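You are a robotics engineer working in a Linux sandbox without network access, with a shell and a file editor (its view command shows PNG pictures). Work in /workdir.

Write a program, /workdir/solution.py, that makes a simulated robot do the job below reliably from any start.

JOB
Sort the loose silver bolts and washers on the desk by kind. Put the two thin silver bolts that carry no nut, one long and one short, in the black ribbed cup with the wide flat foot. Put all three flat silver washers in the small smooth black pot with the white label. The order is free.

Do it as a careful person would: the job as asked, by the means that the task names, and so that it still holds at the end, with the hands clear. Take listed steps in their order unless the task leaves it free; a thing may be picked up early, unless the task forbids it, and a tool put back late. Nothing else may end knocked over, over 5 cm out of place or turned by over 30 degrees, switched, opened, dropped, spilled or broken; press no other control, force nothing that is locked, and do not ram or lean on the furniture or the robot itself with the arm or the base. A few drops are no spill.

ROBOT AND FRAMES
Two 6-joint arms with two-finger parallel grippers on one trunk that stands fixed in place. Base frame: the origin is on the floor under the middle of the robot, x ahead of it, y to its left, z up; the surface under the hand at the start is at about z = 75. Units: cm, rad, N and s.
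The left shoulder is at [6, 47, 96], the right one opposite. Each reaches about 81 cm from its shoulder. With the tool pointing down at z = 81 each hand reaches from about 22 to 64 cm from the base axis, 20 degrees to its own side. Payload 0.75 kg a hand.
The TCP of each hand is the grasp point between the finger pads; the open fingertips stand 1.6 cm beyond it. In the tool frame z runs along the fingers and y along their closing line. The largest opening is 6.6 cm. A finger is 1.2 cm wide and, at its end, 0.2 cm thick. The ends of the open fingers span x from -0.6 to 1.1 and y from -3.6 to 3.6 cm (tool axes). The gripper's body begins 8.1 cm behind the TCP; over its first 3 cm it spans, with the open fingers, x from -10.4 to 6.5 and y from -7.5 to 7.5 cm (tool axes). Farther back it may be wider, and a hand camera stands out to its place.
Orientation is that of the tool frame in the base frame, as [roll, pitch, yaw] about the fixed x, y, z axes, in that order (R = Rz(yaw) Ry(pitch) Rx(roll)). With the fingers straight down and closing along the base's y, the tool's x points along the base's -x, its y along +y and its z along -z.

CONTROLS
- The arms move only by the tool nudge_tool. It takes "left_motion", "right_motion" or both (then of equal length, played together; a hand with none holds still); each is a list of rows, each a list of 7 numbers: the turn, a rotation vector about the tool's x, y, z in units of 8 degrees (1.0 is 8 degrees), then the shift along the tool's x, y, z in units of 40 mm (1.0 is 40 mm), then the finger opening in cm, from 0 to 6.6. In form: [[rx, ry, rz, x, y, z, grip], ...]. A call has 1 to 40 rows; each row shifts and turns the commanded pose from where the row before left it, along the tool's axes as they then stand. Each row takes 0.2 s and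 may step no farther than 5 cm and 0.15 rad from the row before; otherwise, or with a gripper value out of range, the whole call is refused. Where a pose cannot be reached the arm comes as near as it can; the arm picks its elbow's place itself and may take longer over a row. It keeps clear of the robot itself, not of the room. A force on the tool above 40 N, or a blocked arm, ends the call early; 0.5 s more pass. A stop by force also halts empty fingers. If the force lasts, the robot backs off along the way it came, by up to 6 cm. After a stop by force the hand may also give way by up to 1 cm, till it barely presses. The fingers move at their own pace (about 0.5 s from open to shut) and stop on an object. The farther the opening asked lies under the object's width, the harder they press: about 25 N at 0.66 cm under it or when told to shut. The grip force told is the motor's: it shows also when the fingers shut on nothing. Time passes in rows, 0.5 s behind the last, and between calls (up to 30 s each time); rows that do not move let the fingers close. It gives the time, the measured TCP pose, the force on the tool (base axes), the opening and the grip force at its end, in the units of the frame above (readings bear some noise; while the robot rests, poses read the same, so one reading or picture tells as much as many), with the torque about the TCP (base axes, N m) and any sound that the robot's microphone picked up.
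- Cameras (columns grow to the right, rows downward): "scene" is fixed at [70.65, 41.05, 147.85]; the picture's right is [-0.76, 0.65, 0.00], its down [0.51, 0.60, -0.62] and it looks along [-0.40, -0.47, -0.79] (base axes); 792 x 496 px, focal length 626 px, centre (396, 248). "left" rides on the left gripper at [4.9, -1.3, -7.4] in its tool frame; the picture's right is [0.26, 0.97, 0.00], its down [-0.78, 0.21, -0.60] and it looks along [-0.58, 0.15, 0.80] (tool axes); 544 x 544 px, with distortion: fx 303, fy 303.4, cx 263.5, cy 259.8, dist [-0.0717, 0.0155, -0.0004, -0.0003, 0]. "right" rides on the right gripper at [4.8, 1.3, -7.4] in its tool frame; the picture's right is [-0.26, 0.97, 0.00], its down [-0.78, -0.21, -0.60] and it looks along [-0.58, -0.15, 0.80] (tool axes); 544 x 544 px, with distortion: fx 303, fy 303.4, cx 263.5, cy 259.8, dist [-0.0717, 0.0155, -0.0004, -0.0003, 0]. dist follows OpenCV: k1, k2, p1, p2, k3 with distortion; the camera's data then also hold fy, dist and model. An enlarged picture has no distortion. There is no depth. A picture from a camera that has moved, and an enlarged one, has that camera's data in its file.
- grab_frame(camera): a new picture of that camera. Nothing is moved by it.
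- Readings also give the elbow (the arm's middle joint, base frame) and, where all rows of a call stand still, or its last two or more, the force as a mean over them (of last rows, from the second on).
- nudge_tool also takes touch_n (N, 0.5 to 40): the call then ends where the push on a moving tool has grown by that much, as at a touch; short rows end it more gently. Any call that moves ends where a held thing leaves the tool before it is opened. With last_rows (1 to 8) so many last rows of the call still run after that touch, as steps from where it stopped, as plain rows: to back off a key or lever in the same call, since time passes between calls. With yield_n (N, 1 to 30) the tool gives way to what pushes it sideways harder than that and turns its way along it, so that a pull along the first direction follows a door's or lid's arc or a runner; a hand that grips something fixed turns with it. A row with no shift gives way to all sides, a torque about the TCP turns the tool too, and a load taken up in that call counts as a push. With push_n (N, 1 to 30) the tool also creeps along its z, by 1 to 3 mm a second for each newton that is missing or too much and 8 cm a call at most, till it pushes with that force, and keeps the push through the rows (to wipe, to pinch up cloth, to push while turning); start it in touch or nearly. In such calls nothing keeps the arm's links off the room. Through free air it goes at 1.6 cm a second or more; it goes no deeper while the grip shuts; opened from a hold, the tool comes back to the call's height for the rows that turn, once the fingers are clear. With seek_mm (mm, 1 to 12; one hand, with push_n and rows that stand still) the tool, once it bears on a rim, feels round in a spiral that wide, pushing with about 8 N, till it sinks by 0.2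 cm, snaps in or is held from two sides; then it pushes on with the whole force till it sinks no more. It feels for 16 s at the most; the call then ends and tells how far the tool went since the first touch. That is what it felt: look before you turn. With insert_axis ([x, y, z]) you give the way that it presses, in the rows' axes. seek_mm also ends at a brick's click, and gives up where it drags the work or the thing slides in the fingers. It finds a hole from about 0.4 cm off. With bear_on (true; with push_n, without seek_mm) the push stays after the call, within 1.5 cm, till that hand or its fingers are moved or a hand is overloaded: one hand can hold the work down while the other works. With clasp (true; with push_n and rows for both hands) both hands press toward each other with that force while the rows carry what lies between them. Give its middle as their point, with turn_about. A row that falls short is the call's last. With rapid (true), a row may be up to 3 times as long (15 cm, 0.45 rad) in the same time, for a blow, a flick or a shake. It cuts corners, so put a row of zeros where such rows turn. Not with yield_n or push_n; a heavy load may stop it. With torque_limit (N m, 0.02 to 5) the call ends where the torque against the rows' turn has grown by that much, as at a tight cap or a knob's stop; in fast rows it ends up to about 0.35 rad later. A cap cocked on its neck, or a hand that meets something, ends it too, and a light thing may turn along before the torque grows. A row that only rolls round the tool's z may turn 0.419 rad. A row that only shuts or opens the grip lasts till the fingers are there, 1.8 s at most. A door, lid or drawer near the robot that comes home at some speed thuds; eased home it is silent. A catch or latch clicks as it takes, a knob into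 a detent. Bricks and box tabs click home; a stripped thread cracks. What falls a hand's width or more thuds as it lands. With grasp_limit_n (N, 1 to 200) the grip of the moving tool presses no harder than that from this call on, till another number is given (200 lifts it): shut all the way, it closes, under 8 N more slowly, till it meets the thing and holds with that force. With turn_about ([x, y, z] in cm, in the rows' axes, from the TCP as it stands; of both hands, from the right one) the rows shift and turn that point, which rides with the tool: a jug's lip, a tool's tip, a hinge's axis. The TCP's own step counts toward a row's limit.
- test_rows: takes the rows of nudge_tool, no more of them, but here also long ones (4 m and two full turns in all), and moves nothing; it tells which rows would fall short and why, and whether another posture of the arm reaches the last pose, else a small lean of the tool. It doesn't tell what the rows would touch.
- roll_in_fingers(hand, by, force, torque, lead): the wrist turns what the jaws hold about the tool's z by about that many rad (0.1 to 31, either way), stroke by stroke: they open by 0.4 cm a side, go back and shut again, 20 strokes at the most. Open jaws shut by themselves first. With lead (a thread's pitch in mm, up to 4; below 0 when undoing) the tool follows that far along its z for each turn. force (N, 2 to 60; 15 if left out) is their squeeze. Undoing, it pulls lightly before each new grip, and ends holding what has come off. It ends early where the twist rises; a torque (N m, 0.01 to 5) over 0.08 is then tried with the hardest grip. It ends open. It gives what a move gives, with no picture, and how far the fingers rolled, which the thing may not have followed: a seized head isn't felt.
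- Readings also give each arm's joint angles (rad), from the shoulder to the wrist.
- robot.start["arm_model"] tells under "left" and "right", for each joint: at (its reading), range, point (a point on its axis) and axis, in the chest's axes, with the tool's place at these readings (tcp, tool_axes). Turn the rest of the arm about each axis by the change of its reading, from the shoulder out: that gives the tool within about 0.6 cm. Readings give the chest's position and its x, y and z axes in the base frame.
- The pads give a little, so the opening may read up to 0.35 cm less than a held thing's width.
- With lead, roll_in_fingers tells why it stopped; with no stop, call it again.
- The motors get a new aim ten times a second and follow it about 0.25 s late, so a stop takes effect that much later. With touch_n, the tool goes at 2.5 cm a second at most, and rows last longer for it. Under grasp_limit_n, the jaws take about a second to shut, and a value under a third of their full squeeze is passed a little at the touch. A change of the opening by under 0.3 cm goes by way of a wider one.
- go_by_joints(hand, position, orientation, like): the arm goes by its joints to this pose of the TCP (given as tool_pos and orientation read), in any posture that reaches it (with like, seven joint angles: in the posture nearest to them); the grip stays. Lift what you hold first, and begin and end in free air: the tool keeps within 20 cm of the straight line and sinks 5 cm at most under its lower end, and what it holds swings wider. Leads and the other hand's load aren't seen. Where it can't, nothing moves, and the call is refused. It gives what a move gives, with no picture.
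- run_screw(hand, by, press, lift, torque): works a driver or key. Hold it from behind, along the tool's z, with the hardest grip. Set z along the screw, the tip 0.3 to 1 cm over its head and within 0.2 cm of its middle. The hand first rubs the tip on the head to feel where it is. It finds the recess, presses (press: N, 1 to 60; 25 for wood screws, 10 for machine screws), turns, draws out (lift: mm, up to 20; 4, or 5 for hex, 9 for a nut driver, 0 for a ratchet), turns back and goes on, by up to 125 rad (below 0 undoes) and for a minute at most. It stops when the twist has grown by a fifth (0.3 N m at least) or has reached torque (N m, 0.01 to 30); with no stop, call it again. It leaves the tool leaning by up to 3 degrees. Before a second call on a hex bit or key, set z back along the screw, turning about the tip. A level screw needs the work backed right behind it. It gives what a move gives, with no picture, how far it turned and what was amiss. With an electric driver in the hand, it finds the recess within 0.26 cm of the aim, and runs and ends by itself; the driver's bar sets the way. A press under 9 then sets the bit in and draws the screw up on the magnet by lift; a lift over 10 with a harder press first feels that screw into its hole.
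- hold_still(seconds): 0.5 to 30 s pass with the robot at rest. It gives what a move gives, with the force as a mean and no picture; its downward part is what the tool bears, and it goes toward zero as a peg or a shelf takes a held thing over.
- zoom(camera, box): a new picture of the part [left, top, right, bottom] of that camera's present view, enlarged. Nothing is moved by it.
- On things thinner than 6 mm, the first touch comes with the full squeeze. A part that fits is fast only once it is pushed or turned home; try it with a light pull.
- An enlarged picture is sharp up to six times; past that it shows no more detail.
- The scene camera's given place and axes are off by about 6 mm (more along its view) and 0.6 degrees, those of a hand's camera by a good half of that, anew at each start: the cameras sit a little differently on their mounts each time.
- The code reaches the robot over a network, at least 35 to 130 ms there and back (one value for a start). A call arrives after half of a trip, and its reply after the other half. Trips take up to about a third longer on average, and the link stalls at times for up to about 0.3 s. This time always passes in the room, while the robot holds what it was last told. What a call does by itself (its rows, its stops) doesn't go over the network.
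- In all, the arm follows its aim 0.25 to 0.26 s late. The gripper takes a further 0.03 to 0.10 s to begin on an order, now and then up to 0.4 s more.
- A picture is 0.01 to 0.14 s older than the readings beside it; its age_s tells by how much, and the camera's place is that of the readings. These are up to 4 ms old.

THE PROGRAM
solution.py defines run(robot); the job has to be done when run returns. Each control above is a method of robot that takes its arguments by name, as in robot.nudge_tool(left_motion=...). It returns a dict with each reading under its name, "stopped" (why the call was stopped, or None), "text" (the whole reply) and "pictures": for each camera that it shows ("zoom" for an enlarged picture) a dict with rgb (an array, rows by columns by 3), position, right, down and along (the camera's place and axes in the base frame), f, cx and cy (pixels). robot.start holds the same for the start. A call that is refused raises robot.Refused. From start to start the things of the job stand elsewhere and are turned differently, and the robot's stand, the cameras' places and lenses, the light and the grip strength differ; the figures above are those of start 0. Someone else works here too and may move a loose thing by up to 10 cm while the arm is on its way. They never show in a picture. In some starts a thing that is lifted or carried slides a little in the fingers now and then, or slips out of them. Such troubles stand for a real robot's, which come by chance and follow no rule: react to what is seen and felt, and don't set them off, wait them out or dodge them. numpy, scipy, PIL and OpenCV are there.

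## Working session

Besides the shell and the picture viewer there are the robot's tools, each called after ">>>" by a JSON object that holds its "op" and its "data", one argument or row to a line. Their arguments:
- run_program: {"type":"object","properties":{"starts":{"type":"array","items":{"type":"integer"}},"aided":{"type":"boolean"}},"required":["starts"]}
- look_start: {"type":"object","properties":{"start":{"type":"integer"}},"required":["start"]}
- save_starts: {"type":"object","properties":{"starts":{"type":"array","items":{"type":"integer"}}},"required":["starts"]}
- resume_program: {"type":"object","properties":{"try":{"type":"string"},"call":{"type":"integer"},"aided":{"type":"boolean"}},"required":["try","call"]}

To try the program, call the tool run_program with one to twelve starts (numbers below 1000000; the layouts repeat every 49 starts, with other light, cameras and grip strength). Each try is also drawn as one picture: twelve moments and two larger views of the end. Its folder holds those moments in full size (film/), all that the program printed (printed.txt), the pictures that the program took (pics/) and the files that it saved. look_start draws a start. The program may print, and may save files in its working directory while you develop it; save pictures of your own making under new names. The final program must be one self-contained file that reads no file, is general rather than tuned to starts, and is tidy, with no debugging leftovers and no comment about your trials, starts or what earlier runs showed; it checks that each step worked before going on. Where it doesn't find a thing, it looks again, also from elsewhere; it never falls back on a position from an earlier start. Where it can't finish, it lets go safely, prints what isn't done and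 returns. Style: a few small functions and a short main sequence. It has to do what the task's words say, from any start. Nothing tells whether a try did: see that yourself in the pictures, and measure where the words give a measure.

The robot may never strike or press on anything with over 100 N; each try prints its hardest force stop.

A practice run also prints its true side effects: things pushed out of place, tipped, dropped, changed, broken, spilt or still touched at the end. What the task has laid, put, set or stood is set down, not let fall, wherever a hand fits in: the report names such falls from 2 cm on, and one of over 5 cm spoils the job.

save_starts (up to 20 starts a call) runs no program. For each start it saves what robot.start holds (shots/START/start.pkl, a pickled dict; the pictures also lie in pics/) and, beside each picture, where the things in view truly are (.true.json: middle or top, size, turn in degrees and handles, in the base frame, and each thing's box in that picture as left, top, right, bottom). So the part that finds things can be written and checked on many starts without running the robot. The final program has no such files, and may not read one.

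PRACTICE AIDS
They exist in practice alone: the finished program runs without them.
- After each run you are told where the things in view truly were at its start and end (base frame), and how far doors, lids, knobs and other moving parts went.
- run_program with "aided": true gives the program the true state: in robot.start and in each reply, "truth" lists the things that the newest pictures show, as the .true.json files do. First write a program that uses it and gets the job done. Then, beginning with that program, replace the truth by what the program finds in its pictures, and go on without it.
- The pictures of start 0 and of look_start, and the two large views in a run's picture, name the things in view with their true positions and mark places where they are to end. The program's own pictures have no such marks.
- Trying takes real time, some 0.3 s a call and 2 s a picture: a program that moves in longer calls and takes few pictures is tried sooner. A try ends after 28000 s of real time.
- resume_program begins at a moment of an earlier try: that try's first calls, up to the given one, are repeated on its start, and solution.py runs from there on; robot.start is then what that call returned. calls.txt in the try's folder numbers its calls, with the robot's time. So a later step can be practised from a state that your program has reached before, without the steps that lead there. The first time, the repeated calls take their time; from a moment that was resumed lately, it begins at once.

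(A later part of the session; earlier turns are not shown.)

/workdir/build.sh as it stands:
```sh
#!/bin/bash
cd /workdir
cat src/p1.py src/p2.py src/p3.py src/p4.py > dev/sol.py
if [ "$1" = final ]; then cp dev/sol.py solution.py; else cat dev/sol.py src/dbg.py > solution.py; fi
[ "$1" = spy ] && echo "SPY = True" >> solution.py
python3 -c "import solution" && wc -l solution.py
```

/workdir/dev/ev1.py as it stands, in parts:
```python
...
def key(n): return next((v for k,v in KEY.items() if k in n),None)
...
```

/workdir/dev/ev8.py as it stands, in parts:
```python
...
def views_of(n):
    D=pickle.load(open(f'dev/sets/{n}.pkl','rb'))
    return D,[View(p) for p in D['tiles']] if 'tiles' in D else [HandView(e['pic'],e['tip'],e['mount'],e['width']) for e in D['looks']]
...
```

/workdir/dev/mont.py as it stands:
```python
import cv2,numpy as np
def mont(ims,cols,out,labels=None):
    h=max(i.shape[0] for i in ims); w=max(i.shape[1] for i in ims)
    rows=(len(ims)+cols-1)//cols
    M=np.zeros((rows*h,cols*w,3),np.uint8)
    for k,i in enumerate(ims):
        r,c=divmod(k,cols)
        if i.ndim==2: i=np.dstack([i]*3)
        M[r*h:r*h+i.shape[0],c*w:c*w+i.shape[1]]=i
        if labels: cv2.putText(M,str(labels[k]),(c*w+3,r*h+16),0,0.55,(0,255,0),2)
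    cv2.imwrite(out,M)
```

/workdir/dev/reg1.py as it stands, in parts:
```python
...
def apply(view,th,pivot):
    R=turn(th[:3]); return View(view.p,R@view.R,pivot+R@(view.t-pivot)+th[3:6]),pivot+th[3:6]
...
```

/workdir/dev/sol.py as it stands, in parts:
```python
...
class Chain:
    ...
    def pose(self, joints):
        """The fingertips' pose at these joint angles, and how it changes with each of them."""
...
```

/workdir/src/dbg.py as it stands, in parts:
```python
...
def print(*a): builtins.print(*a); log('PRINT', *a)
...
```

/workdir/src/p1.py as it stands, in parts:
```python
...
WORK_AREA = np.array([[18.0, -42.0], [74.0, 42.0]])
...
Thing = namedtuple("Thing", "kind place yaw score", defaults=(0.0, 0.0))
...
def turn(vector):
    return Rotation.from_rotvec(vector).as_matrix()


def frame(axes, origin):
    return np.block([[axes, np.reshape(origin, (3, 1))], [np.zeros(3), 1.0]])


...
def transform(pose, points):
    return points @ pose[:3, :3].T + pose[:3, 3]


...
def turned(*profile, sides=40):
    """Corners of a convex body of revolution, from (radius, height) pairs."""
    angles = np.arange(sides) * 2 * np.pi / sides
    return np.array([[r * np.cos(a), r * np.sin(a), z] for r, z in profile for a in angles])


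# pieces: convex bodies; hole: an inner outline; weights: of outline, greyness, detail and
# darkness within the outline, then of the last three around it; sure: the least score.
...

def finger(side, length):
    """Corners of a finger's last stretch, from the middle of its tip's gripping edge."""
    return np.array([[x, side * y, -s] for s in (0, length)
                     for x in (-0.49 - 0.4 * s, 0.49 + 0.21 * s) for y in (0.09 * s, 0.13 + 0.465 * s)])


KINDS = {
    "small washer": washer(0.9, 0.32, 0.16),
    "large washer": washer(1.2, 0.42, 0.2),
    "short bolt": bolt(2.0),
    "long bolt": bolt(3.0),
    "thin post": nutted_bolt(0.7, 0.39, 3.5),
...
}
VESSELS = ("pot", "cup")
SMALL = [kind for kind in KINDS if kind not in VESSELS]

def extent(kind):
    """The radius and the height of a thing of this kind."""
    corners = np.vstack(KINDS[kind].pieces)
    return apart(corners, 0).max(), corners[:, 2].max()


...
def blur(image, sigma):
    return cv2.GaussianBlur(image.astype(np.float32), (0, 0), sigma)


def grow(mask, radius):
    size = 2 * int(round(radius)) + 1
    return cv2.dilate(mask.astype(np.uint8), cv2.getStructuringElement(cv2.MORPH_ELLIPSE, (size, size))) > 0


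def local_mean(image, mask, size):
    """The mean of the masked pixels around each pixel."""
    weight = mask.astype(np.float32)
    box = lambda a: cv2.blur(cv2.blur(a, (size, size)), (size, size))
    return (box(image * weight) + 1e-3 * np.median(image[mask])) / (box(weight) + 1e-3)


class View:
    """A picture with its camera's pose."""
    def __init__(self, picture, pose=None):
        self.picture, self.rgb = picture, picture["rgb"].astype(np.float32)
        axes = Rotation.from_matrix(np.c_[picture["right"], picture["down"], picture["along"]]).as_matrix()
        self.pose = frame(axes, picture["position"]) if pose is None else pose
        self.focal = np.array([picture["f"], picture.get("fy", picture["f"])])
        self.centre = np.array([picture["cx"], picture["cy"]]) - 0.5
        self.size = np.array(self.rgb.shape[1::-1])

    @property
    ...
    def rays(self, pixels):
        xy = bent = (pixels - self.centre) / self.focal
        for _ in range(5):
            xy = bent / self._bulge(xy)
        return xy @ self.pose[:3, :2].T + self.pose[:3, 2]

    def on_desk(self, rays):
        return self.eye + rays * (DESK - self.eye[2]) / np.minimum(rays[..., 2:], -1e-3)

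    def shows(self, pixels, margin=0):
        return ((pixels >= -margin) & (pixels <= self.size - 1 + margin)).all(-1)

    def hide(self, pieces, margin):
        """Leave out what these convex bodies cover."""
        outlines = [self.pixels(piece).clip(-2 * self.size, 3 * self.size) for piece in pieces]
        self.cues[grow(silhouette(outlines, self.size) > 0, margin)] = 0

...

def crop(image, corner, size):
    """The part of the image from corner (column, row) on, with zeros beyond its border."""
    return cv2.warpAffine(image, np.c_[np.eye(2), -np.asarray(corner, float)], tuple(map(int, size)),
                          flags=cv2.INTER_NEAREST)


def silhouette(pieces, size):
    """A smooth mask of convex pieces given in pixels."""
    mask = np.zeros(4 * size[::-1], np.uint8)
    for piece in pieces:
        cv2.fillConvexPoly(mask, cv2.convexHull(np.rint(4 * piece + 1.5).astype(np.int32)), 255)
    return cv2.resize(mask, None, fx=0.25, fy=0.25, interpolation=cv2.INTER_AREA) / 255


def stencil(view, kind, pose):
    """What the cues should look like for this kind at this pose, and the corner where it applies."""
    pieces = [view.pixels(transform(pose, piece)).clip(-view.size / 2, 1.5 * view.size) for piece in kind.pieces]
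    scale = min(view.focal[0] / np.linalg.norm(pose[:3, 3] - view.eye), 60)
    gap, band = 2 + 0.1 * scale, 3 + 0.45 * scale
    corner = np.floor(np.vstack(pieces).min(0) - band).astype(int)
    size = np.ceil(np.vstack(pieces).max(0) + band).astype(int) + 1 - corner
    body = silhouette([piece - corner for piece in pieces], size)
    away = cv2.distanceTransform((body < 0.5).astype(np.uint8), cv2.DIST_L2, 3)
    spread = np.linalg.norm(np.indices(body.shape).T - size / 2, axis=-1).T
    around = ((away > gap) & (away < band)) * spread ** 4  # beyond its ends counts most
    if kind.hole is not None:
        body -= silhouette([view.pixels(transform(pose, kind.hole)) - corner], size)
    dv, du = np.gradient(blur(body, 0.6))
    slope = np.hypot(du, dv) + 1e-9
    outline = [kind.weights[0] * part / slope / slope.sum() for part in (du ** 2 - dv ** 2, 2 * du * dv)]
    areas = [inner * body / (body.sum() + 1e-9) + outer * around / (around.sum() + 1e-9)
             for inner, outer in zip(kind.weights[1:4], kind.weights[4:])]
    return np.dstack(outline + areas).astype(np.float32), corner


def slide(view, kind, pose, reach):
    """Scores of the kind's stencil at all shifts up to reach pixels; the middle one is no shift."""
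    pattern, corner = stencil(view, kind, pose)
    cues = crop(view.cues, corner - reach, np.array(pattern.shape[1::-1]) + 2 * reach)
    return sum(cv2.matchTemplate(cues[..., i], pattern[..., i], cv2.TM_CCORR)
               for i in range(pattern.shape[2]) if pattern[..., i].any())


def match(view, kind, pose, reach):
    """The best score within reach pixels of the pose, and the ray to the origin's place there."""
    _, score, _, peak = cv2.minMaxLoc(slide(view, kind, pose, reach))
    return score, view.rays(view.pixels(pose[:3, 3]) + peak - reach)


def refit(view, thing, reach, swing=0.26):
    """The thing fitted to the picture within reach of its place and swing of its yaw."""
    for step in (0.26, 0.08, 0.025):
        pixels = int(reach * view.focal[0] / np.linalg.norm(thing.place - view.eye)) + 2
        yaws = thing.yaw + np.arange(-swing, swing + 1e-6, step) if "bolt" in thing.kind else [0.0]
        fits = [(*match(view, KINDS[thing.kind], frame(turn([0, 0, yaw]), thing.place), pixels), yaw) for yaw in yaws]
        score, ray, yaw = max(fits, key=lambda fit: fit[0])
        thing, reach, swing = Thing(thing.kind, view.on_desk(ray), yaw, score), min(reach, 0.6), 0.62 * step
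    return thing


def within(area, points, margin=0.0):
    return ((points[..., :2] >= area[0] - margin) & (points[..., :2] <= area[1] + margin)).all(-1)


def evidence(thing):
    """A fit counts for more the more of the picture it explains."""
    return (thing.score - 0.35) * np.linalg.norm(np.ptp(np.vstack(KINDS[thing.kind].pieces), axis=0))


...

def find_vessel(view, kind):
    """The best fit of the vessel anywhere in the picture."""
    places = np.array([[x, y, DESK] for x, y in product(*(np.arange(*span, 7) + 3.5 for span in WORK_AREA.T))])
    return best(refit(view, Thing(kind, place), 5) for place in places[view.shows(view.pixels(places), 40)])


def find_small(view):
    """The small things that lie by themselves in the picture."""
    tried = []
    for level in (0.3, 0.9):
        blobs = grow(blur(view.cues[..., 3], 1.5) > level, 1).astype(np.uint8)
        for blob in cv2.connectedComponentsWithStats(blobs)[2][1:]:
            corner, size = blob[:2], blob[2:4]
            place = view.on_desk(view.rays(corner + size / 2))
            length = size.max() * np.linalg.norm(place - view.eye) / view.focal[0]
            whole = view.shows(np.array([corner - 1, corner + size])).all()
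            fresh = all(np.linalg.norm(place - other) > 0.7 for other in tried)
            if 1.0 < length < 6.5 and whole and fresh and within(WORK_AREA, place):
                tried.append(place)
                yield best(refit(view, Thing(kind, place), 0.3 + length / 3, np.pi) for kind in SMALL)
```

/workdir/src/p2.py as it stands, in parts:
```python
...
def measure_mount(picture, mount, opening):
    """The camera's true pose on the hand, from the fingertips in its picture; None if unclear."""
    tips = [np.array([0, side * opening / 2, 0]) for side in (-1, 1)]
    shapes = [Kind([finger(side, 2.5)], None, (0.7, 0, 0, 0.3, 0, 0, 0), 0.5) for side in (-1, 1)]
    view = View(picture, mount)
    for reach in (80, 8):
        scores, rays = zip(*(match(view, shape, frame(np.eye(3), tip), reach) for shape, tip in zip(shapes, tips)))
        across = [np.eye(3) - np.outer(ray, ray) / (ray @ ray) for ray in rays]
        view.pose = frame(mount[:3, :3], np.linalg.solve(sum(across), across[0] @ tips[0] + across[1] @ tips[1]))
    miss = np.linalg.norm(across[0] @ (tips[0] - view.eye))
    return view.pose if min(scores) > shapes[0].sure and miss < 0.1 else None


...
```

```bash
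cd /workdir && ls . dev dev/sets && cat dev/ds.py dev/ev8.py dev/ev9.py dev/ev10.py; cat dev/lg.sh dev/ev6.py
```

```text
.:
build.sh
dev
pics
runs
shots
solution.py
src
start0

dev:
a.png
b.png
base0.py
collect1.py
cov.py
dis0.py
ds.py
ev1.py
ev10.py
ev2.py
ev3.py
ev4.py
ev5.py
ev6.py
ev7.py
ev8.py
ev9.py
feat.pkl
fing.py
fing2.py
fk.py
lag.py
leans.py
lg.sh
m0.png
m12.png
m18.png
m6.png
map.png
mapc.png
mont.py
pnp.py
r1.txt
r2.txt
reg0.py
reg1.py
sets
shape0.py
shape1.py
sol.py
spy.py
tips0.py
vis.py

dev/sets:
h3.pkl
h5.pkl
h6.pkl
h8.pkl
s0.pkl
s1.pkl
s107.pkl
s11.pkl
s12.pkl
s13.pkl
s14.pkl
s17.pkl
s2.pkl
s3.pkl
s4.pkl
s5.pkl
s51.pkl
s52.pkl
s55.pkl
s57.pkl
s59.pkl
s6.pkl
s61.pkl
s64.pkl
s65.pkl
s67.pkl
s68.pkl
s7.pkl
s8.pkl
s9.pkl
import glob,pickle,os,numpy as np
os.makedirs('dev/sets',exist_ok=True)
seen=set()
for run in sorted(glob.glob('runs/0*'),reverse=True):
    st=int(run.split('start')[1])
    if st in seen or not os.path.exists(run+'/log.pkl') or int(run[5:8]) in (2,5,9,10): continue
    if os.path.exists(f'dev/sets/s{st}.pkl'): continue
    L=pickle.load(open(run+'/log.pkl','rb'))
    w=[i for i,e in enumerate(L) if e.get('cam')=='scene' and not e.get('box')]
    if int(run[5:8])<6:
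        whole=L[2]; tiles=[e for e in L if e['tag']=='tile']
    else:
        if not w: continue
        whole=L[w[0]]; tiles=[]
        for e in L[w[0]+1:]:
            if e['cam']!='scene' or 'tag' in e: break
            tiles.append(e)
    seen.add(st)
    pickle.dump(dict(whole=whole['pic'],tiles=[e['pic'] for e in tiles],truth=whole['truth']),open(f'dev/sets/s{st}.pkl','wb'))
    # hand survey: 12 looks in a row
    for i in range(len(L)-12):
        if all(e.get('tag')=='look' for e in L[i:i+12]):
            T={}
            for e in L[i-8:i+12]:
                for t in e['truth'] or []: T[t['name']+str(np.round(t['centre']))]=t
            wh=[e for e in L[:i] if e['cam']=='scene' and not e['box']][-1]
            pickle.dump(dict(whole=wh['pic'],looks=L[i:i+12],truth=list(T.values())),open(f'dev/sets/h{st}.pkl','wb')); break
from ev1 import *
def views_of(n):
    D=pickle.load(open(f'dev/sets/{n}.pkl','rb'))
    return D,[View(p) for p in D['tiles']] if 'tiles' in D else [HandView(e['pic'],e['tip'],e['mount'],e['width']) for e in D['looks']]
if __name__=='__main__':
    ims=[]
    for n,i in (('s3',2),('s6',2),('s6',3),('s12',2),('s1',2),('h3',8)):
        D,V=views_of(n); v=V[i]; c=v.cues
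        smooth=(~grow(c[...,3]>0.25,1)).astype(np.uint8)
        _,lab,st,_=cv2.connectedComponentsWithStats(smooth,connectivity=4)
        op=(st[:,4]>0.03*smooth.size)[lab]&(lab>0)
        e=c[...,:2]*c[...,3:4]
        rd=blur(np.linalg.norm(e,axis=-1),10)-np.linalg.norm(blur(e,10),axis=-1)
        a=v.rgb[...,::-1].astype(np.uint8); b=np.dstack([c[...,2]*255,op*90,np.clip(rd*1500,0,255)]).astype(np.uint8)
        ims+=[cv2.resize(x,(390,244),interpolation=cv2.INTER_AREA) for x in (a,b)]
    mont(ims,4,'dev/a.png')
from ev8 import *
import os
def extra(v):
    c=v.cues
    smooth=(~grow((c[...,3]>0.25)|(c[...,4]>0.5),1)).astype(np.uint8)
    _,lab,st,_=cv2.connectedComponentsWithStats(smooth,connectivity=4)
    v.open=grow((st[:,4]>0.03*smooth.size)[lab]&(lab>0),2)
    log=np.log(v.rgb+20); blue=blur(log[...,2]-log[...,0],1); light=log.mean(-1)
    m=v.open&(light>np.percentile(light,90)-0.7)
    v.blue=blue-local_mean(blue,m,71); v.light=light-local_mean(light,m,71)
    g=blur(log[...,1]-log[...,0],1); v.green=g-local_mean(g,m,71)
    v.fine=np.abs(blur(light,0.7)-blur(light,1.5))
def seeds(v):
    e=v.cues[...,:2]*v.cues[...,3:4]
    rd=blur(np.linalg.norm(e,axis=-1),10)-np.linalg.norm(blur(e,10),axis=-1)
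    pk=(rd>=cv2.dilate(rd,np.ones((25,25))))&(rd>0.06)&(blur(v.open,35)>0.35)
    return [(p[::-1],rd[tuple(p)]) for p in np.argwhere(pk)]
def features(view,t):
    kind=KINDS[t.kind]; pose=frame(turn([0,0,t.yaw]),t.place)
    pieces = [view.pixels(transform(pose, piece)).clip(-view.size / 2, 1.5 * view.size) for piece in kind.pieces]
    scale = min(view.focal[0] / np.linalg.norm(pose[:3, 3] - view.eye), 60)
    gap, band = 2 + 0.1 * scale, 3 + 0.45 * scale
    corner = np.floor(np.vstack(pieces).min(0) - band).astype(int)
    size = np.ceil(np.vstack(pieces).max(0) + band).astype(int) + 1 - corner
    body = silhouette([piece - corner for piece in pieces], size)
    away = cv2.distanceTransform((body < 0.5).astype(np.uint8), cv2.DIST_L2, 3)
    around=((away > gap) & (away < band))*1.0
    C=crop(view.cues,corner,size); F={}
    def sup(b):
        dv, du = np.gradient(blur(b, 0.6)); slope = np.hypot(du, dv) + 1e-9
        return (C[...,0]*(du**2-dv**2)+C[...,1]*2*du*dv)/slope,slope,np.arctan2(dv,du)
    s,w,a=sup(body); F['out']=s.sum()/w.sum()
    sec=[(s*k).sum()/(w*k).sum() for k in (np.maximum(np.cos(a-b)-0.7,0)+1e-9 for b in np.arange(12)*np.pi/6)]
    F['omin']=min(sec); F['oiso']=np.mean(sec); F['hole']=0
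    if kind.hole is not None:
        h=silhouette([view.pixels(transform(pose, kind.hole)) - corner], size); body-=h
        s,w,a=sup(h); F['hole']=s.sum()/w.sum()
    mean=lambda im,m:float((im*m).sum()/(m.sum()+1e-9))
    for i,n in ((2,'grey'),(3,'det'),(4,'dark')): F[n]=mean(C[...,i],body); F['a'+n]=mean(C[...,i],around)
    op=crop(view.open.astype(np.float32),corner,size); F['open']=mean(op,body); F['aopen']=mean(op,around)
    for n in ('blue','green','light','fine'): F[n]=mean(crop(getattr(view,n),corner,size),body)
    F['scale']=scale; F['inside']=float(view.shows(np.vstack(pieces),-3).all()); F['hid']=mean((C[...,0]==0)*1.0,body+around)
    return F
def work(n):
    D,V=views_of(n); whole=View(D['whole']); ves=[find_vessel(whole,k) for k in VESSELS]
    cup=next(t for t in D['truth'] if 'cap' in t['name']); off=ves[1].place[:2]-cup['centre'][:2]
    out=[];t0=time.time();ns=0
    for i,v in enumerate(V):
        extra(v); v.hide([p+x.place for x in ves for p in KINDS[x.kind].pieces],6)
        for px,rd in seeds(v):
            place=v.on_desk(v.rays(px))
            if not within(WORK_AREA,place) or v.focal[0]/np.linalg.norm(place-v.eye)<9: continue
            ns+=1
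            for k in SMALL:
                t=refit(v,Thing(k,place),3 if 'post' in k else 1.8 if 'bolt' in k else 1,np.pi)
                m=min(D['truth'],key=lambda q:np.linalg.norm(q['centre'][:2]+off-t.place[:2])-(key(q['name'])==k)*.5)
                lab=key(m['name']) if np.linalg.norm(m['centre'][:2]+off-t.place[:2])<2 else None
                out.append(dict(set=n,view=i,seed=ns,rd=rd,thing=t,label=lab,tid=str(m['centre']),**features(v,t)))
    print(n,ns,'%.0fs'%(time.time()-t0),end='; ',flush=True)
    return out
if __name__=='__main__':
    from multiprocessing import Pool
    cv2.setNumThreads(1)
    R=sum(Pool(2).map(work,sorted(f[:-4] for f in os.listdir('dev/sets')),1),[])
    pickle.dump(R,open('dev/feat.pkl','wb'))
from ev9 import *
R=pickle.load(open('dev/feat.pkl','rb'))
def score(r):
    k=r['thing'].kind; brown=np.clip((-r['blue']-0.01)/0.06,0,1)
    if 'washer' in k: return .6*r['out']+.25*r['hole']+.2*r['grey']-.2*brown-.2*r['dark']-.6*r['agrey']-.2*(1-r['aopen'])-.3*r['adark']
    if 'bolt' in k: return .7*r['out']+.2*r['grey']-.3*brown+.3*r['det']-.3*r['open']-.4*r['dark']-.8*r['agrey']-.2*(1-r['aopen'])-.2*r['adark']
    return .7*r['out']+.3*r['det']-.4*r['open']-.6*r['agrey']-.2*(1-r['aopen'])-.2*r['adark']-.2*r['dark']
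bad=[];good=[];lost=[]
for n in sorted({r['set'] for r in R}):
    A=[r for r in R if r['set']==n and r['inside'] and r['hid']<0.1]
    for r in A: r['s']=score(r); r['t']=r['thing']._replace(score=r['s'])
    out=[]
    for r in sorted(A,key=lambda r:-r['s']):
        if r['s']>0.3 and all(apart(r['t'].place,o['t'].place)>1.8 for o in out): out.append(r)
    for r in out:
        (good if r['label'] and r['label'].split()[-1]==r['t'].kind.split()[-1] else bad).append(r)
        if good and r is good[-1] and r['label']!=r['t'].kind and 'post' not in r['label']: print('size',n,r['label'],end='; ')
    if n[0]=='s':
        D=pickle.load(open(f'dev/sets/{n}.pkl','rb'))
        for t in D['truth']:
            if key(t['name']) in PARTS and str(t['centre']) not in [r['tid'] for r in good if r['set']==n]: print('MISS',n,key(t['name']),t['centre'][:2],len(D['tiles']),end='; ')
print()
for fam in ('washer','bolt','post'): print(fam,np.sort([r['s'] for r in good if fam in r['t'].kind])[:12],np.sort([r['s'] for r in bad if fam in r['t'].kind])[::-1][:12])
ims=[];lab=[]
for r in sorted([r for r in bad if 'post' not in r['t'].kind],key=lambda r:-r['s'])[:20]+sorted([r for r in good if 'post' not in r['t'].kind],key=lambda r:r['s'])[:10]:
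    ims.append(draw(views_of(r['set'])[1][r['view']],r['t'])); lab.append('%s %.2f'%(r['set'],r['s']))
mont(ims,10,'dev/a.png',lab)
#!/bin/bash
# lg.sh RUN [from to] : log lines whose call number is in range
awk -v a=${2:-0} -v b=${3:-99999} '{ if ($0 ~ /^  [0-9]/) n=$1; else if ($0 ~ /^ ?(LOOK|GRIP|STOP|SURVEY|PLAN) /) n=$2; if (n>=a && n<=b) print }' /workdir/runs/$1/dbg.txt | sed -E 's/ +/ /g; s/\[ /[/g; s/ \]/]/g' | cut -c1-190
from ev1 import *
L=pickle.load(open(f'runs/{sys.argv[1]}/log.pkl','rb'))
last={}
for e in L:
    for i,t in enumerate(e['truth'] or []):
        if sys.argv[2] in t['name']:
            s=(tuple(t['centre']),t['yaw'],t['tilt'])
            if s!=last.get(t['name']): print(e['n'],e.get('tag'),t['name'],s)
            last[t['name']]=s
```

View /workdir/start0/pics/000_scene.png

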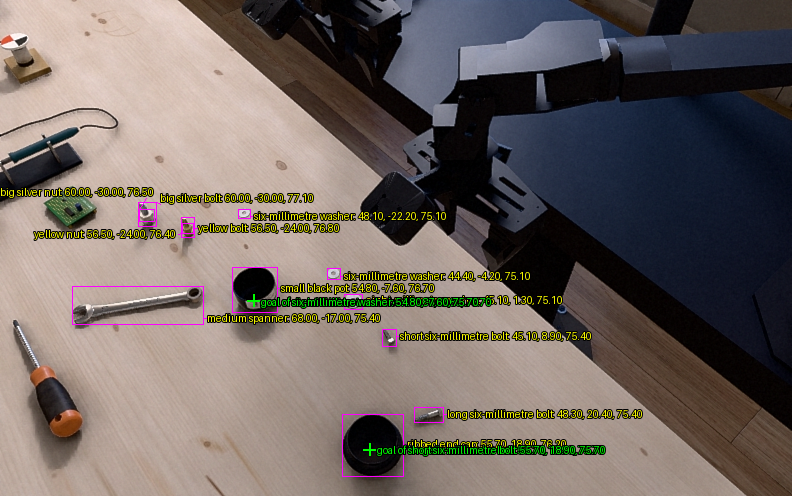

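```bash
cd /workdir && cat dev/ev1.py && cat > dev/ev11.py <<'E'
from ev9 import *
from scipy.optimize import minimize
R=pickle.load(open('dev/feat.pkl','rb'))
R=[r for r in R if r['inside'] and r['hid']<0.1 and r['set']!='s57']
for r in R: r['brown']=np.clip((-r['blue']-0.01)/0.06,0,1)
def fit(fam,names,lam=0.003):
    A=[r for r in R if fam in r['thing'].kind and not (r['label'] and fam in r['label'] and r['label']!=r['thing'].kind)]
    # best per (set, view, tid) only for positives
    pos={}
    for r in A:
        if r['label']==r['thing'].kind:
            k=(r['set'],r['view'],r['tid'])
            if k not in pos or pos[k]['thing'].score<r['thing'].score: pos[k]=r
    neg=[r for r in A if r['label']!=r['thing'].kind]
    P=np.array([[r[n] for n in names]+[1] for r in pos.values()]);N=np.array([[r[n] for n in names]+[1] for r in neg])
    f=lambda w:np.logaddexp(0,-P@w).sum()+np.logaddexp(0,N@w).sum()+lam*10*(w[:-1]**2).sum()
    o=minimize(f,np.zeros(len(names)+1)); w=o.x
    print(fam,len(P),len(N),'loss %.1f'%o.fun,dict(zip(names+['1'],w.round(1).tolist())));print('   ',np.sort(P@w)[:8],np.sort(N@w)[::-1][:8])
for fam in ('washer','bolt','post'):
    for names in (['out','oiso','omin','hole','grey','brown','det','dark','open','agrey','adet','adark','aopen','light'],['oiso','hole','grey','brown','dark','open','agrey','adark','aopen'],['oiso','hole','grey','brown','dark','det','agrey','adark','adet'],['oiso','hole','grey','brown','dark','det','agrey','aopen']):
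        fit(fam,names)
E
OMP_NUM_THREADS=1 python3 dev/ev11.py
```

```text
import sys,pickle,glob,time
from sol import *
from mont import mont
np.set_printoptions(precision=2,suppress=True,linewidth=200)
KEY={'long six':'long bolt','short six':'short bolt','eight-millimetre washer':'large washer','six-millimetre washer':'small washer','pot':'pot','yellow bolt':'thin post','big silver bolt':'thick post','cap':'cup'}
def key(n): return next((v for k,v in KEY.items() if k in n),None)
PARTS=list(KINDS)[:4]
def nms(f,r=1.5):
    out=[]
    for t in sorted(f,key=lambda t:-t.score):
        if all(np.linalg.norm(t.place-o.place)>r for o in out): out.append(t)
    return out
def draw(v,t,n=150,half=None):
    K=KINDS[t.kind];P=frame(turn([0,0,t.yaw]),t.place)
    A=v.pixels(transform(P,np.vstack(K.pieces))); c=(A.min(0)+A.max(0))/2; h=half or (A.max(0)-A.min(0)).max()*0.75
    s=n/2/h
    im=cv2.warpAffine(v.rgb[...,::-1].astype(np.uint8),np.c_[np.eye(2)*s,n/2-s*c],(n,n),flags=cv2.INTER_CUBIC)
    for p in K.pieces: cv2.polylines(im,[cv2.convexHull(np.int32(((v.pixels(transform(P,p))-c)*s+n/2)*16))],True,(0,0,255),1,shift=4)
    return im
if __name__=='__main__':
    ims=[];lab=[]
    for run in sorted(glob.glob('runs/00[34]*'))[int(sys.argv[1])::2]:
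        L=pickle.load(open(f'{run}/log.pkl','rb')); T=L[2]['truth']; t0=time.time()
        f=[]
        for e in L:
            if e['tag']=='tile': f+=find_small(View(e['pic']))
        v=View(L[2]['pic']); n=len(f); f=nms(f)+[find_vessel(v,k) for k in VESSELS]
        good=[];bad=[]
        for t in f:
            m=min(T,key=lambda q:np.linalg.norm(q['centre'][:2]-t.place[:2])-(key(q['name'])==t.kind)); d=np.linalg.norm(m['centre'][:2]-t.place[:2])
            nm=''.join(w[0] for w in t.kind.split())
            if d<3 and key(m['name'])==t.kind: good.append('%s %.2f'%(nm,t.score)+(' (%d)'%((np.degrees(t.yaw)-m['yaw']+90)%360-90) if 'bolt' in t.kind else ''))
            else: bad.append('%s %.2f %s'%(nm,t.score,t.place[:2].round()))
        print(run[5:],'%.0fs'%(time.time()-t0),n,len(good),', '.join(good),'\n      BAD',', '.join(sorted(bad,key=lambda s:-float(s.split()[1]))[:5]))
washer 112 1768 loss 8.2 {'out': 4.0, 'oiso': 3.9, 'omin': 4.3, 'hole': 3.2, 'grey': 6.0, 'brown': -2.2, 'det': -1.4, 'dark': -1.4, 'open': -0.4, 'agrey': -3.3, 'adet': -4.5, 'adark': -0.4, 'aopen': 5.3, 'light': -0.4, '1': -14.5}
    [1.08 1.23 1.8  2.15 2.16 2.25 2.43 2.44] [-1.69 -1.71 -1.71 -1.93 -2.41 -2.8  -3.17 -3.17]
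washer 112 1768 loss 12.2 {'oiso': 9.5, 'hole': 2.8, 'grey': 6.9, 'brown': -2.2, 'dark': -0.5, 'open': -0.4, 'agrey': -4.9, 'adark': -0.7, 'aopen': 8.1, '1': -18.2}
    [0.83 1.13 1.2  1.45 1.51 1.66 1.78 2.21] [-1.52 -1.52 -1.55 -1.62 -2.18 -2.59 -2.59 -2.6 ]
washer 112 1768 loss 13.0 {'oiso': 10.5, 'hole': 3.4, 'grey': 6.7, 'brown': -2.2, 'dark': -0.1, 'det': -1.5, 'agrey': -5.6, 'adark': -0.9, 'adet': -7.1, '1': -10.1}
    [0.82 0.83 1.19 1.45 1.64 1.76 1.99 2.1 ] [-1.31 -1.31 -1.83 -2.11 -2.39 -2.39 -2.62 -2.69]
washer 112 1768 loss 12.1 {'oiso': 9.9, 'hole': 3.1, 'grey': 7.0, 'brown': -2.2, 'dark': -0.0, 'det': -1.4, 'agrey': -4.8, 'aopen': 7.5, '1': -17.3}
    [0.72 1.05 1.42 1.42 1.53 1.64 2.33 2.4 ] [-1.68 -1.68 -1.79 -1.93 -2.25 -2.61 -2.61 -2.77]
bolt 63 1780 loss 25.6 {'out': 5.8, 'oiso': 4.3, 'omin': 1.1, 'hole': 0.0, 'grey': -3.1, 'brown': -7.3, 'det': 8.5, 'dark': -2.2, 'open': -4.5, 'agrey': -10.1, 'adet': -3.1, 'adark': -2.6, 'aopen': 4.6, 'light': -2.9, '1': -13.2}
    [-3.03 -0.87  0.33  0.47  0.98  1.04  1.11  1.15] [-0.63 -0.92 -1.01 -1.62 -1.64 -1.7  -1.7  -1.75]
bolt 63 1780 loss 35.3 {'oiso': 11.1, 'hole': 0.0, 'grey': -3.7, 'brown': -8.6, 'dark': -0.4, 'open': -10.0, 'agrey': -13.3, 'adark': -2.8, 'aopen': 5.3, '1': -5.6}
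    [-3.08 -0.82  0.22  0.3   0.38  0.49  0.71  1.05] [-0.21 -0.43 -1.02 -1.3  -1.34 -1.93 -1.93 -1.95]
bolt 63 1780 loss 31.6 {'oiso': 9.6, 'hole': 0.0, 'grey': -2.9, 'brown': -6.8, 'dark': -1.0, 'det': 12.0, 'agrey': -11.4, 'adark': -3.7, 'adet': -6.3, '1': -11.4}
    [-2.65 -0.4   0.65  0.73  0.77  0.82  0.87  0.95] [-0.26 -0.87 -1.26 -1.26 -1.33 -1.5  -1.57 -1.63]
bolt 63 1780 loss 30.9 {'oiso': 9.1, 'hole': 0.0, 'grey': -3.2, 'brown': -7.0, 'dark': -1.3, 'det': 12.2, 'agrey': -11.3, 'aopen': 6.6, '1': -17.7}
    [-2.71 -0.63  0.58  0.61  0.8   0.85  0.88  1.02] [-0.25 -0.7  -0.89 -0.95 -1.21 -1.63 -1.66 -1.94]
post 27 1849 loss 41.7 {'out': 5.8, 'oiso': 6.3, 'omin': 0.7, 'hole': 0.0, 'grey': -2.7, 'brown': -0.1, 'det': 5.9, 'dark': -3.1, 'open': -3.0, 'agrey': -0.6, 'adet': -0.6, 'adark': -0.9, 'aopen': 5.1, 'light': -2.9, '1': -18.6}
    [-2.74 -2.43 -2.27 -1.56 -1.03 -0.76 -0.69 -0.57] [ 0.36  0.   -0.03 -0.03 -0.03 -0.03 -0.8  -0.86]
post 27 1849 loss 47.6 {'oiso': 11.3, 'hole': 0.0, 'grey': -2.8, 'brown': 0.4, 'dark': -0.5, 'open': -6.8, 'agrey': -0.3, 'adark': -0.6, 'aopen': 6.0, '1': -12.7}
    [-2.44 -2.38 -2.15 -1.68 -1.26 -1.17 -0.81 -0.57] [ 0.06  0.06  0.06  0.06 -0.25 -0.52 -0.55 -0.55]
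post 27 1849 loss 46.7 {'oiso': 10.9, 'hole': 0.0, 'grey': -2.4, 'brown': 0.3, 'dark': -2.2, 'det': 8.2, 'agrey': -0.7, 'adark': -1.0, 'adet': -3.7, '1': -14.0}
    [-3.09 -2.66 -2.5  -1.47 -1.4  -1.14 -1.11 -0.61] [ 0.18  0.13 -0.   -0.48 -0.48 -0.48 -0.48 -0.87]
post 27 1849 loss 45.0 {'oiso': 10.8, 'hole': 0.0, 'grey': -2.4, 'brown': 0.3, 'dark': -1.3, 'det': 7.8, 'agrey': -0.5, 'aopen': 5.1, '1': -18.8}
    [-3.01 -2.57 -2.45 -1.35 -1.33 -0.95 -0.87 -0.69] [ 0.2  -0.06 -0.38 -0.38 -0.38 -0.38 -0.7  -0.7 ]
```

```bash
cd /workdir && cp -r src src_old1 && python3 - <<'E'
import re
s=open('src/p1.py').read()
a=s.index('# pieces: convex bodies;'); b=s.index('def finger(side, length):')
s=s[:a]+'''# pieces: convex bodies; hole: an inner outline; outline, inside, around: what the edges and the
# cues within and around them add to a fit's score; sure: the least score to be believed.
Kind = namedtuple("Kind", "pieces outline inside around sure hole", defaults=(None,))


def washer(radius, bore, height):
    return Kind([turned((radius, 0), (radius, height))], 0.7, dict(grey=0.35, brown=-0.15),
                dict(grey=-0.3, busy=-0.4), 0.45, turned((bore, height)))


def bolt(length):
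    lying = frame(turn([0, 0.2 / length, 0])[:, [1, 2, 0]], [0.2 - length / 2, 0, 0.5])
    head, shank = turned((0.575, -0.4), (0.575, 0), sides=6), turned((0.29, 0), (0.29, length), sides=16)
    return Kind([transform(lying, head), transform(lying, shank)], 0.55, dict(detail=0.5, brown=-0.35, dark=-0.1),
                dict(grey=-0.5, busy=-0.35), 0.5)


def nutted_bolt(nut, shank, height):
    return Kind([turned((nut, 0), (nut, 0.47 * height)), turned((shank, 0), (shank, height - 0.1))],
                0.55, dict(detail=0.4, dark=-0.1), dict(busy=-0.35), 0.5)


def vessel(*pieces):
    return Kind(pieces, 0.7, dict(dark=0.3), dict(dark=-0.3), 0.6)


'''+s[b:]
a=s.index('        self.cues[grow(silhouette'); b=s.index('def crop(')
s=s[:a]+'''        self.hidden |= grow(silhouette(outlines, self.size) > 0, margin)
        for cue in self.cues.values():
            cue[self.hidden] = 0

    @cached_property
    def cues(self):
        """Per pixel: the direction of edges (as cos and sin of twice the angle), and how it differs from wood."""
        log = np.log(self.rgb + 20)
        light = log.mean(-1)
        detail = np.sqrt(blur((blur(light, 0.7) - blur(light, 1.5)) ** 2, 1))
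        bright = light >= np.percentile(light, 90) - 0.7
        detail /= np.median(detail[bright]) + 3e-4
        wood = bright & (detail < 2)
        du, dv = (cv2.Sobel(blur(log, 1), cv2.CV_32F, *order, scale=1 / 8) for order in ((1, 0), (0, 1)))
        power = (du ** 2 + dv ** 2).mean(-1)
        power += 6 * np.median(power[wood]) + 0.007 ** 2
        blue = blur(log[..., 2] - log[..., 0], 1)
        blue -= local_mean(blue, wood, 71)
        dark = ramp(local_mean(light, wood, 71) - light, 0.7, 1.1)
        return dict(cos=(du ** 2 - dv ** 2).mean(-1) / power, sin=(2 * du * dv).mean(-1) / power,
                    grey=ramp(blue, 0.015, 0.075) * (1 - dark), brown=ramp(-blur(blue, 1.5), 0.01, 0.07),
                    detail=ramp(detail, 2, 6), dark=dark, busy=1 - np.float32(open_ground((detail > 3) | (dark > 0.5))))


'''+s[b:]
s=s.replace('''def local_mean(''','''def ramp(image, low, high):
    return np.clip((image - low) / (high - low), 0, 1).astype(np.float32)


def open_ground(marks):
    """The wide stretches of a picture that are free of these marks."""
    _, labels, stats, _ = cv2.connectedComponentsWithStats(np.uint8(~grow(marks, 1)), connectivity=4)
    return grow((stats[:, cv2.CC_STAT_AREA] > 0.03 * marks.size)[labels] & (labels > 0), 2)


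def local_mean(''')
s=s.replace('''        self.size = np.array(self.rgb.shape[1::-1])
''','''        self.size, self.hidden = np.array(self.rgb.shape[1::-1]), np.zeros(self.rgb.shape[:2], bool)
''')
a=s.index('def stencil('); b=s.index('def match(')
s=s[:a]+'''def stencil(view, kind, pose):
    """The weights of the cues round this kind at this pose, and the corner from which they apply."""
    pieces = [view.pixels(transform(pose, piece)).clip(-view.size / 2, 1.5 * view.size) for piece in kind.pieces]
    scale = min(view.scale(pose[:3, 3]), 60)
    gap, band = 2 + 0.1 * scale, 3 + 0.45 * scale
    corner = np.floor(np.vstack(pieces).min(0) - band).astype(int)
    size = np.ceil(np.vstack(pieces).max(0) + band).astype(int) + 1 - corner
    body = silhouette([piece - corner for piece in pieces], size)
    away = cv2.distanceTransform((body < 0.5).astype(np.uint8), cv2.DIST_L2, 3)
    spread = np.linalg.norm(np.indices(body.shape).T - size / 2, axis=-1).T
    around = ((away > gap) & (away < band)) * spread ** 2  # beyond its ends counts most
    if kind.hole is not None:
        body -= silhouette([view.pixels(transform(pose, kind.hole)) - corner], size)
    dv, du = np.gradient(blur(body, 0.6))
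    slope, angle = np.hypot(du, dv), 2 * np.arctan2(dv, du)
    cos, sin = np.cos(angle), np.sin(angle)
    slope /= 1.05 * slope.sum() + cos * (cos * slope).sum() + sin * (sin * slope).sum() + 1e-9  # so do the ends
    weights = Counter(cos=kind.outline * cos * share(slope), sin=kind.outline * sin * share(slope))
    for area, cues in ((body, kind.inside), (around, kind.around)):
        weights.update({name: weight * share(area) for name, weight in cues.items()})
    return weights, corner, size


def slide(view, kind, pose, reach):
    """Scores of the kind's stencil at all shifts up to reach pixels; the middle one is no shift."""
    weights, corner, size = stencil(view, kind, pose)
    return sum(cv2.matchTemplate(crop(view.cues[name], corner - reach, size + 2 * reach), np.float32(weight), cv2.TM_CCORR)
               for name, weight in weights.items())


'''+s[b:]
s=s.replace('''def silhouette(''','''def share(weights):
    return weights / (weights.sum() + 1e-9)


def silhouette(''')
s=s.replace('''    def shows(self''','''    def scale(self, place):
        """Pixels to a cm at that place."""
        return self.focal[0] / np.linalg.norm(place - self.eye)

    def shows(self''')
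s=s.replace("pixels = int(reach * view.focal[0] / np.linalg.norm(thing.place - view.eye)) + 2","pixels = int(reach * view.scale(thing.place)) + 2")
a=s.index('def evidence('); b=s.index('def find_vessel(')
s=s[:a]+'''def margin(thing):
    return thing.score - KINDS[thing.kind].sure


def best(things):
    return max(things, key=margin)


def bodies(thing):
    return [transform(frame(turn([0, 0, thing.yaw]), thing.place), piece) for piece in KINDS[thing.kind].pieces]


def identify(view, thing, reach):
    """The thing refitted; a bolt as the short or the long one, and either way round."""
    guesses = [thing]
    if "bolt" in thing.kind:
        guesses = [thing._replace(kind=kind, yaw=thing.yaw + flip) for kind, flip in product(BOLTS, (0, np.pi))]
    return best(refit(view, guess, reach) for guess in guesses)


'''+s[b:]
a=s.index('def find_small(')
s=s[:a]+'''def spots(view):
    """Places on the open desk where edges of all directions meet."""
    edges = np.dstack([view.cues["cos"], view.cues["sin"]]) * view.cues["detail"][..., None]
    mixed = blur(np.linalg.norm(edges, axis=-1), 10) - np.linalg.norm(blur(edges, 10), axis=-1)
    peaks = (mixed >= cv2.dilate(mixed, np.ones((25, 25)))) & (mixed > 0.07) & (blur(view.cues["busy"], 35) < 0.65)
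    places = view.on_desk(view.rays(np.argwhere(peaks)[:, ::-1]))
    return [place for place in places if within(WORK_AREA, place) and view.scale(place) > 9]


def find_small(view):
    """The small things that lie by themselves and wholly in the picture."""
    for place in spots(view):
        fits = [refit(view, Thing(kind, place), 0.9 + 0.6 * max(extent(kind)), np.pi) for kind in SMALL]
        fits = [fit for fit in fits if margin(fit) > -0.15 and view.sees(np.vstack(bodies(fit)))]
        if fits:
            yield identify(view, best(fits), 0.8)
'''
s=s.replace('''    def hide(self, pieces, margin):''','''    def sees(self, points):
        pixels = self.pixels(points)
        return self.shows(pixels, -3).all() and self.hidden[tuple(pixels.astype(int).T[::-1])].mean() < 0.2

    def hide(self, pieces, margin):''')
s=s.replace('''VESSELS = ("pot", "cup")
SMALL = [kind for kind in KINDS if kind not in VESSELS]''','''VESSELS, BOLTS = ("pot", "cup"), ("short bolt", "long bolt")
SMALL = [kind for kind in KINDS if kind not in VESSELS]''')
s=s.replace("def shows(self, pixels, margin=0):\n        return ((pixels >= -margin) & (pixels <= self.size - 1 + margin)).all(-1)","def shows(self, pixels, beyond=0):\n        return ((pixels >= -beyond) & (pixels <= self.size - 1 + beyond)).all(-1)")
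s=s.replace("def hide(self, pieces, margin):","def hide(self, pieces, border):").replace("self.size) > 0, margin)","self.size) > 0, border)")
s=s.replace('''def within(area, points, margin=0.0):
    return ((points[..., :2] >= area[0] - margin) & (points[..., :2] <= area[1] + margin)).all(-1)''','''def within(area, points):
    return ((points[..., :2] >= area[0]) & (points[..., :2] <= area[1])).all(-1)''')
open('src/p1.py','w').write(s)
s=open('src/p2.py').read()
s=s.replace("Kind([finger(side, 2.5)], None, (0.7, 0, 0, 0.3, 0, 0, 0), 0.5)","Kind([finger(side, 2.5)], 0.7, dict(dark=0.3), {}, 0.5)")
open('src/p2.py','w').write(s)
E
cat > dev/ev12.py <<'E'
from ev8 import *
import os, sol
NAMES=['grey','brown','detail','dark','busy']
def features(v,t):
    k=KINDS[t.kind]; P=frame(turn([0,0,t.yaw]),t.place); F={}
    w,c,sz=stencil(v,k._replace(outline=1,inside=dict(i=1),around=dict(a=1)),P)
    C={n:crop(x,c,sz) for n,x in v.cues.items()}
    F['out']=float((C['cos']*w['cos']+C['sin']*w['sin']).sum())
    for n in NAMES: F[n]=float((C[n]*w['i']).sum()); F['a'+n]=float((C[n]*w['a']).sum())
    F['ok']=v.sees(np.vstack(bodies(t))); F['scale']=v.scale(t.place)
    return F
def work(n):
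    D,V=views_of(n); whole=View(D['whole']); ves=[find_vessel(whole,k) for k in VESSELS]
    T={key(t['name']):t for t in D['truth']}
    offs=[x.place[:2]-T[x.kind]['centre'][:2] for x in ves if x.kind in T]; off=np.mean(offs,0)
    out=[];t0=time.time();ns=0
    for i,v in enumerate(V):
        v.hide([p for x in ves for p in bodies(x)],6)
        for place in spots(v):
            ns+=1
            for k in SMALL:
                t=refit(v,Thing(k,place),0.9+0.6*max(extent(k)),np.pi)
                m=min(D['truth'],key=lambda q:np.linalg.norm(q['centre'][:2]+off-t.place[:2])-(key(q['name'])==k)*.5)
                lab=key(m['name']) if np.linalg.norm(m['centre'][:2]+off-t.place[:2])<2 else None
                out.append(dict(set=n,view=i,seed=ns,thing=t,label=lab,tid=str(m['centre']),tyaw=m['yaw'],**features(v,t)))
    print(n,ns,'%.0fs'%(time.time()-t0),*np.round(offs,1),['%.2f'%x.score for x in ves],flush=True)
    return out
if __name__=='__main__':
    from multiprocessing import Pool
    cv2.setNumThreads(1)
    R=sum(Pool(2).map(work,sorted(f[:-4] for f in os.listdir('dev/sets')),1),[])
    pickle.dump(R,open('dev/feat.pkl','wb'))
E
./build.sh && OMP_NUM_THREADS=1 timeout 570 python3 dev/ev12.py
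```

```text
1029 solution.py
h3 36 18s [-0.8  0.6] [-1.1  0.8] ['0.83', '0.94']
h8 34 17s [1.5 0.7] [1.5 0.7] ['0.81', '0.95']
s0 40 22s [-0.9 -0. ] [-0.7 -0.4] ['0.78', '0.97']
s1 45 26s [-0.5 -0.1] [-0.4  0.2] ['0.78', '0.96']
s107 56 29s [-0.7 -0.2] [-0.9 -0.3] ['0.82', '0.95']
s11 46 27s [-0.7  0.3] [-0.4  0.1] ['0.80', '0.92']
s12 36 27s [-0.1 -0.3] [-0.3 -0.3] ['0.91', '0.94']
s13 27 17s [ 0.6 -1.8] [ 0.8 -2.4] ['0.87', '0.90']
s14 35 29s [3.2 9.4] [0.4 0.4] ['0.79', '0.82']
s17 33 29s [-0.4 -0.4] [-0.6 -0.5] ['0.84', '0.94']
s2 44 27s [1.6 0.8] [1.2 0.3] ['0.74', '0.93']
s3 47 27s [-0.8  0.6] [-1.1  0.8] ['0.83', '0.95']
s5 44 24s [ 0.  -0.1] [-0.2 -0.3] ['0.87', '0.93']
s4 52 26s [-0.4 -0.4] [-0.1  0. ] ['0.77', '0.95']
s51 43 18s [-0.1  0.6] [-0.2  0.3] ['0.74', '0.95']
s52 40 19s [-0.3  1. ] [-0.3  1. ] ['0.84', '0.96']
s57 51 21s [  5.  -22.9] [  9.3 -59.8] ['0.44', '0.41']
s55 49 22s [-0.8 -0.8] [-0.7 -1. ] ['0.88', '0.94']
s59 42 24s [-9.4 -0.4] [-0.1  0.6] ['0.80', '0.94']
s6 49 25s [-0.7  0.3] [-0.6 -0.3] ['0.87', '0.94']
s61 44 17s [ 1.  -0.8] [ 0.8 -0.8] ['0.88', '0.93']
s64 45 23s [ 0.7 -0.1] [ 0.8 -0.3] ['0.88', '0.94']
s65 41 18s [-0.1 -2. ] [-0.4 -1.9] ['0.89', '0.93']
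s67 33 17s [-0.1  1.7] [-0.1  2. ] ['0.90', '0.95']
s68 41 23s [ 0.6 -0.8] [ 0.9 -0.7] ['0.79', '0.97']
s7 40 21s [0.2 0.1] [0.1 0.2] ['0.81', '0.92']
s9 33 18s [0.9 0.1] [0.6 0.3] ['0.87', '0.93']
s8 54 29s [1.5 0.8] [1.5 0.7] ['0.85', '0.96']multiprocessing.pool.RemoteTraceback: 
"""
Traceback (most recent call last):
  File "/workdir/dev/ev12.py", line 25, in work
    out.append(dict(set=n,view=i,seed=ns,thing=t,label=lab,tid=str(m['centre']),tyaw=m['yaw'],**features(v,t)))
                                                                                     ~^^^^^^^
KeyError: 'yaw'
"""

The above exception was the direct cause of the following exception:

Traceback (most recent call last):
  File "/workdir/dev/ev12.py", line 31, in <module>
    R=sum(Pool(2).map(work,sorted(f[:-4] for f in os.listdir('dev/sets')),1),[])
          ~~~~~~~~~~~^^^^^^^^^^^^^^^^^^^^^^^^^^^^^^^^^^^^^^^^^^^^^^^^^^^^^^^
KeyError: 'yaw'
```

```bash
cd /workdir && sed -i "s/tyaw=m\['yaw'\]/tyaw=m.get('yaw')/" dev/ev12.py && cat > dev/t.py <<'E'
from ev8 import *
ims=[]
for n in ('s57','s14','s59'):
    D,V=views_of(n); w=View(D['whole'])
    a=w.rgb[...,::-1].astype(np.uint8).copy()
    for t in D['truth']:
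        if key(t['name']) in VESSELS: cv2.circle(a,tuple(w.pixels(np.array(t['centre'])).astype(int).tolist()),3,(0,0,255),-1)
    for k in VESSELS:
        f=find_vessel(w,k); cv2.circle(a,tuple(w.pixels(f.place).astype(int).tolist()),3,(0,255,0),-1)
    ims.append(cv2.resize(a,(528,330)))
    if n=='s57': ims.append(cv2.resize(np.dstack([w.cues['dark']*255]*3).astype(np.uint8),(528,330)))
mont(ims,2,'dev/a.png')
E
OMP_NUM_THREADS=1 python3 dev/t.py
```

```text
(no output)
```

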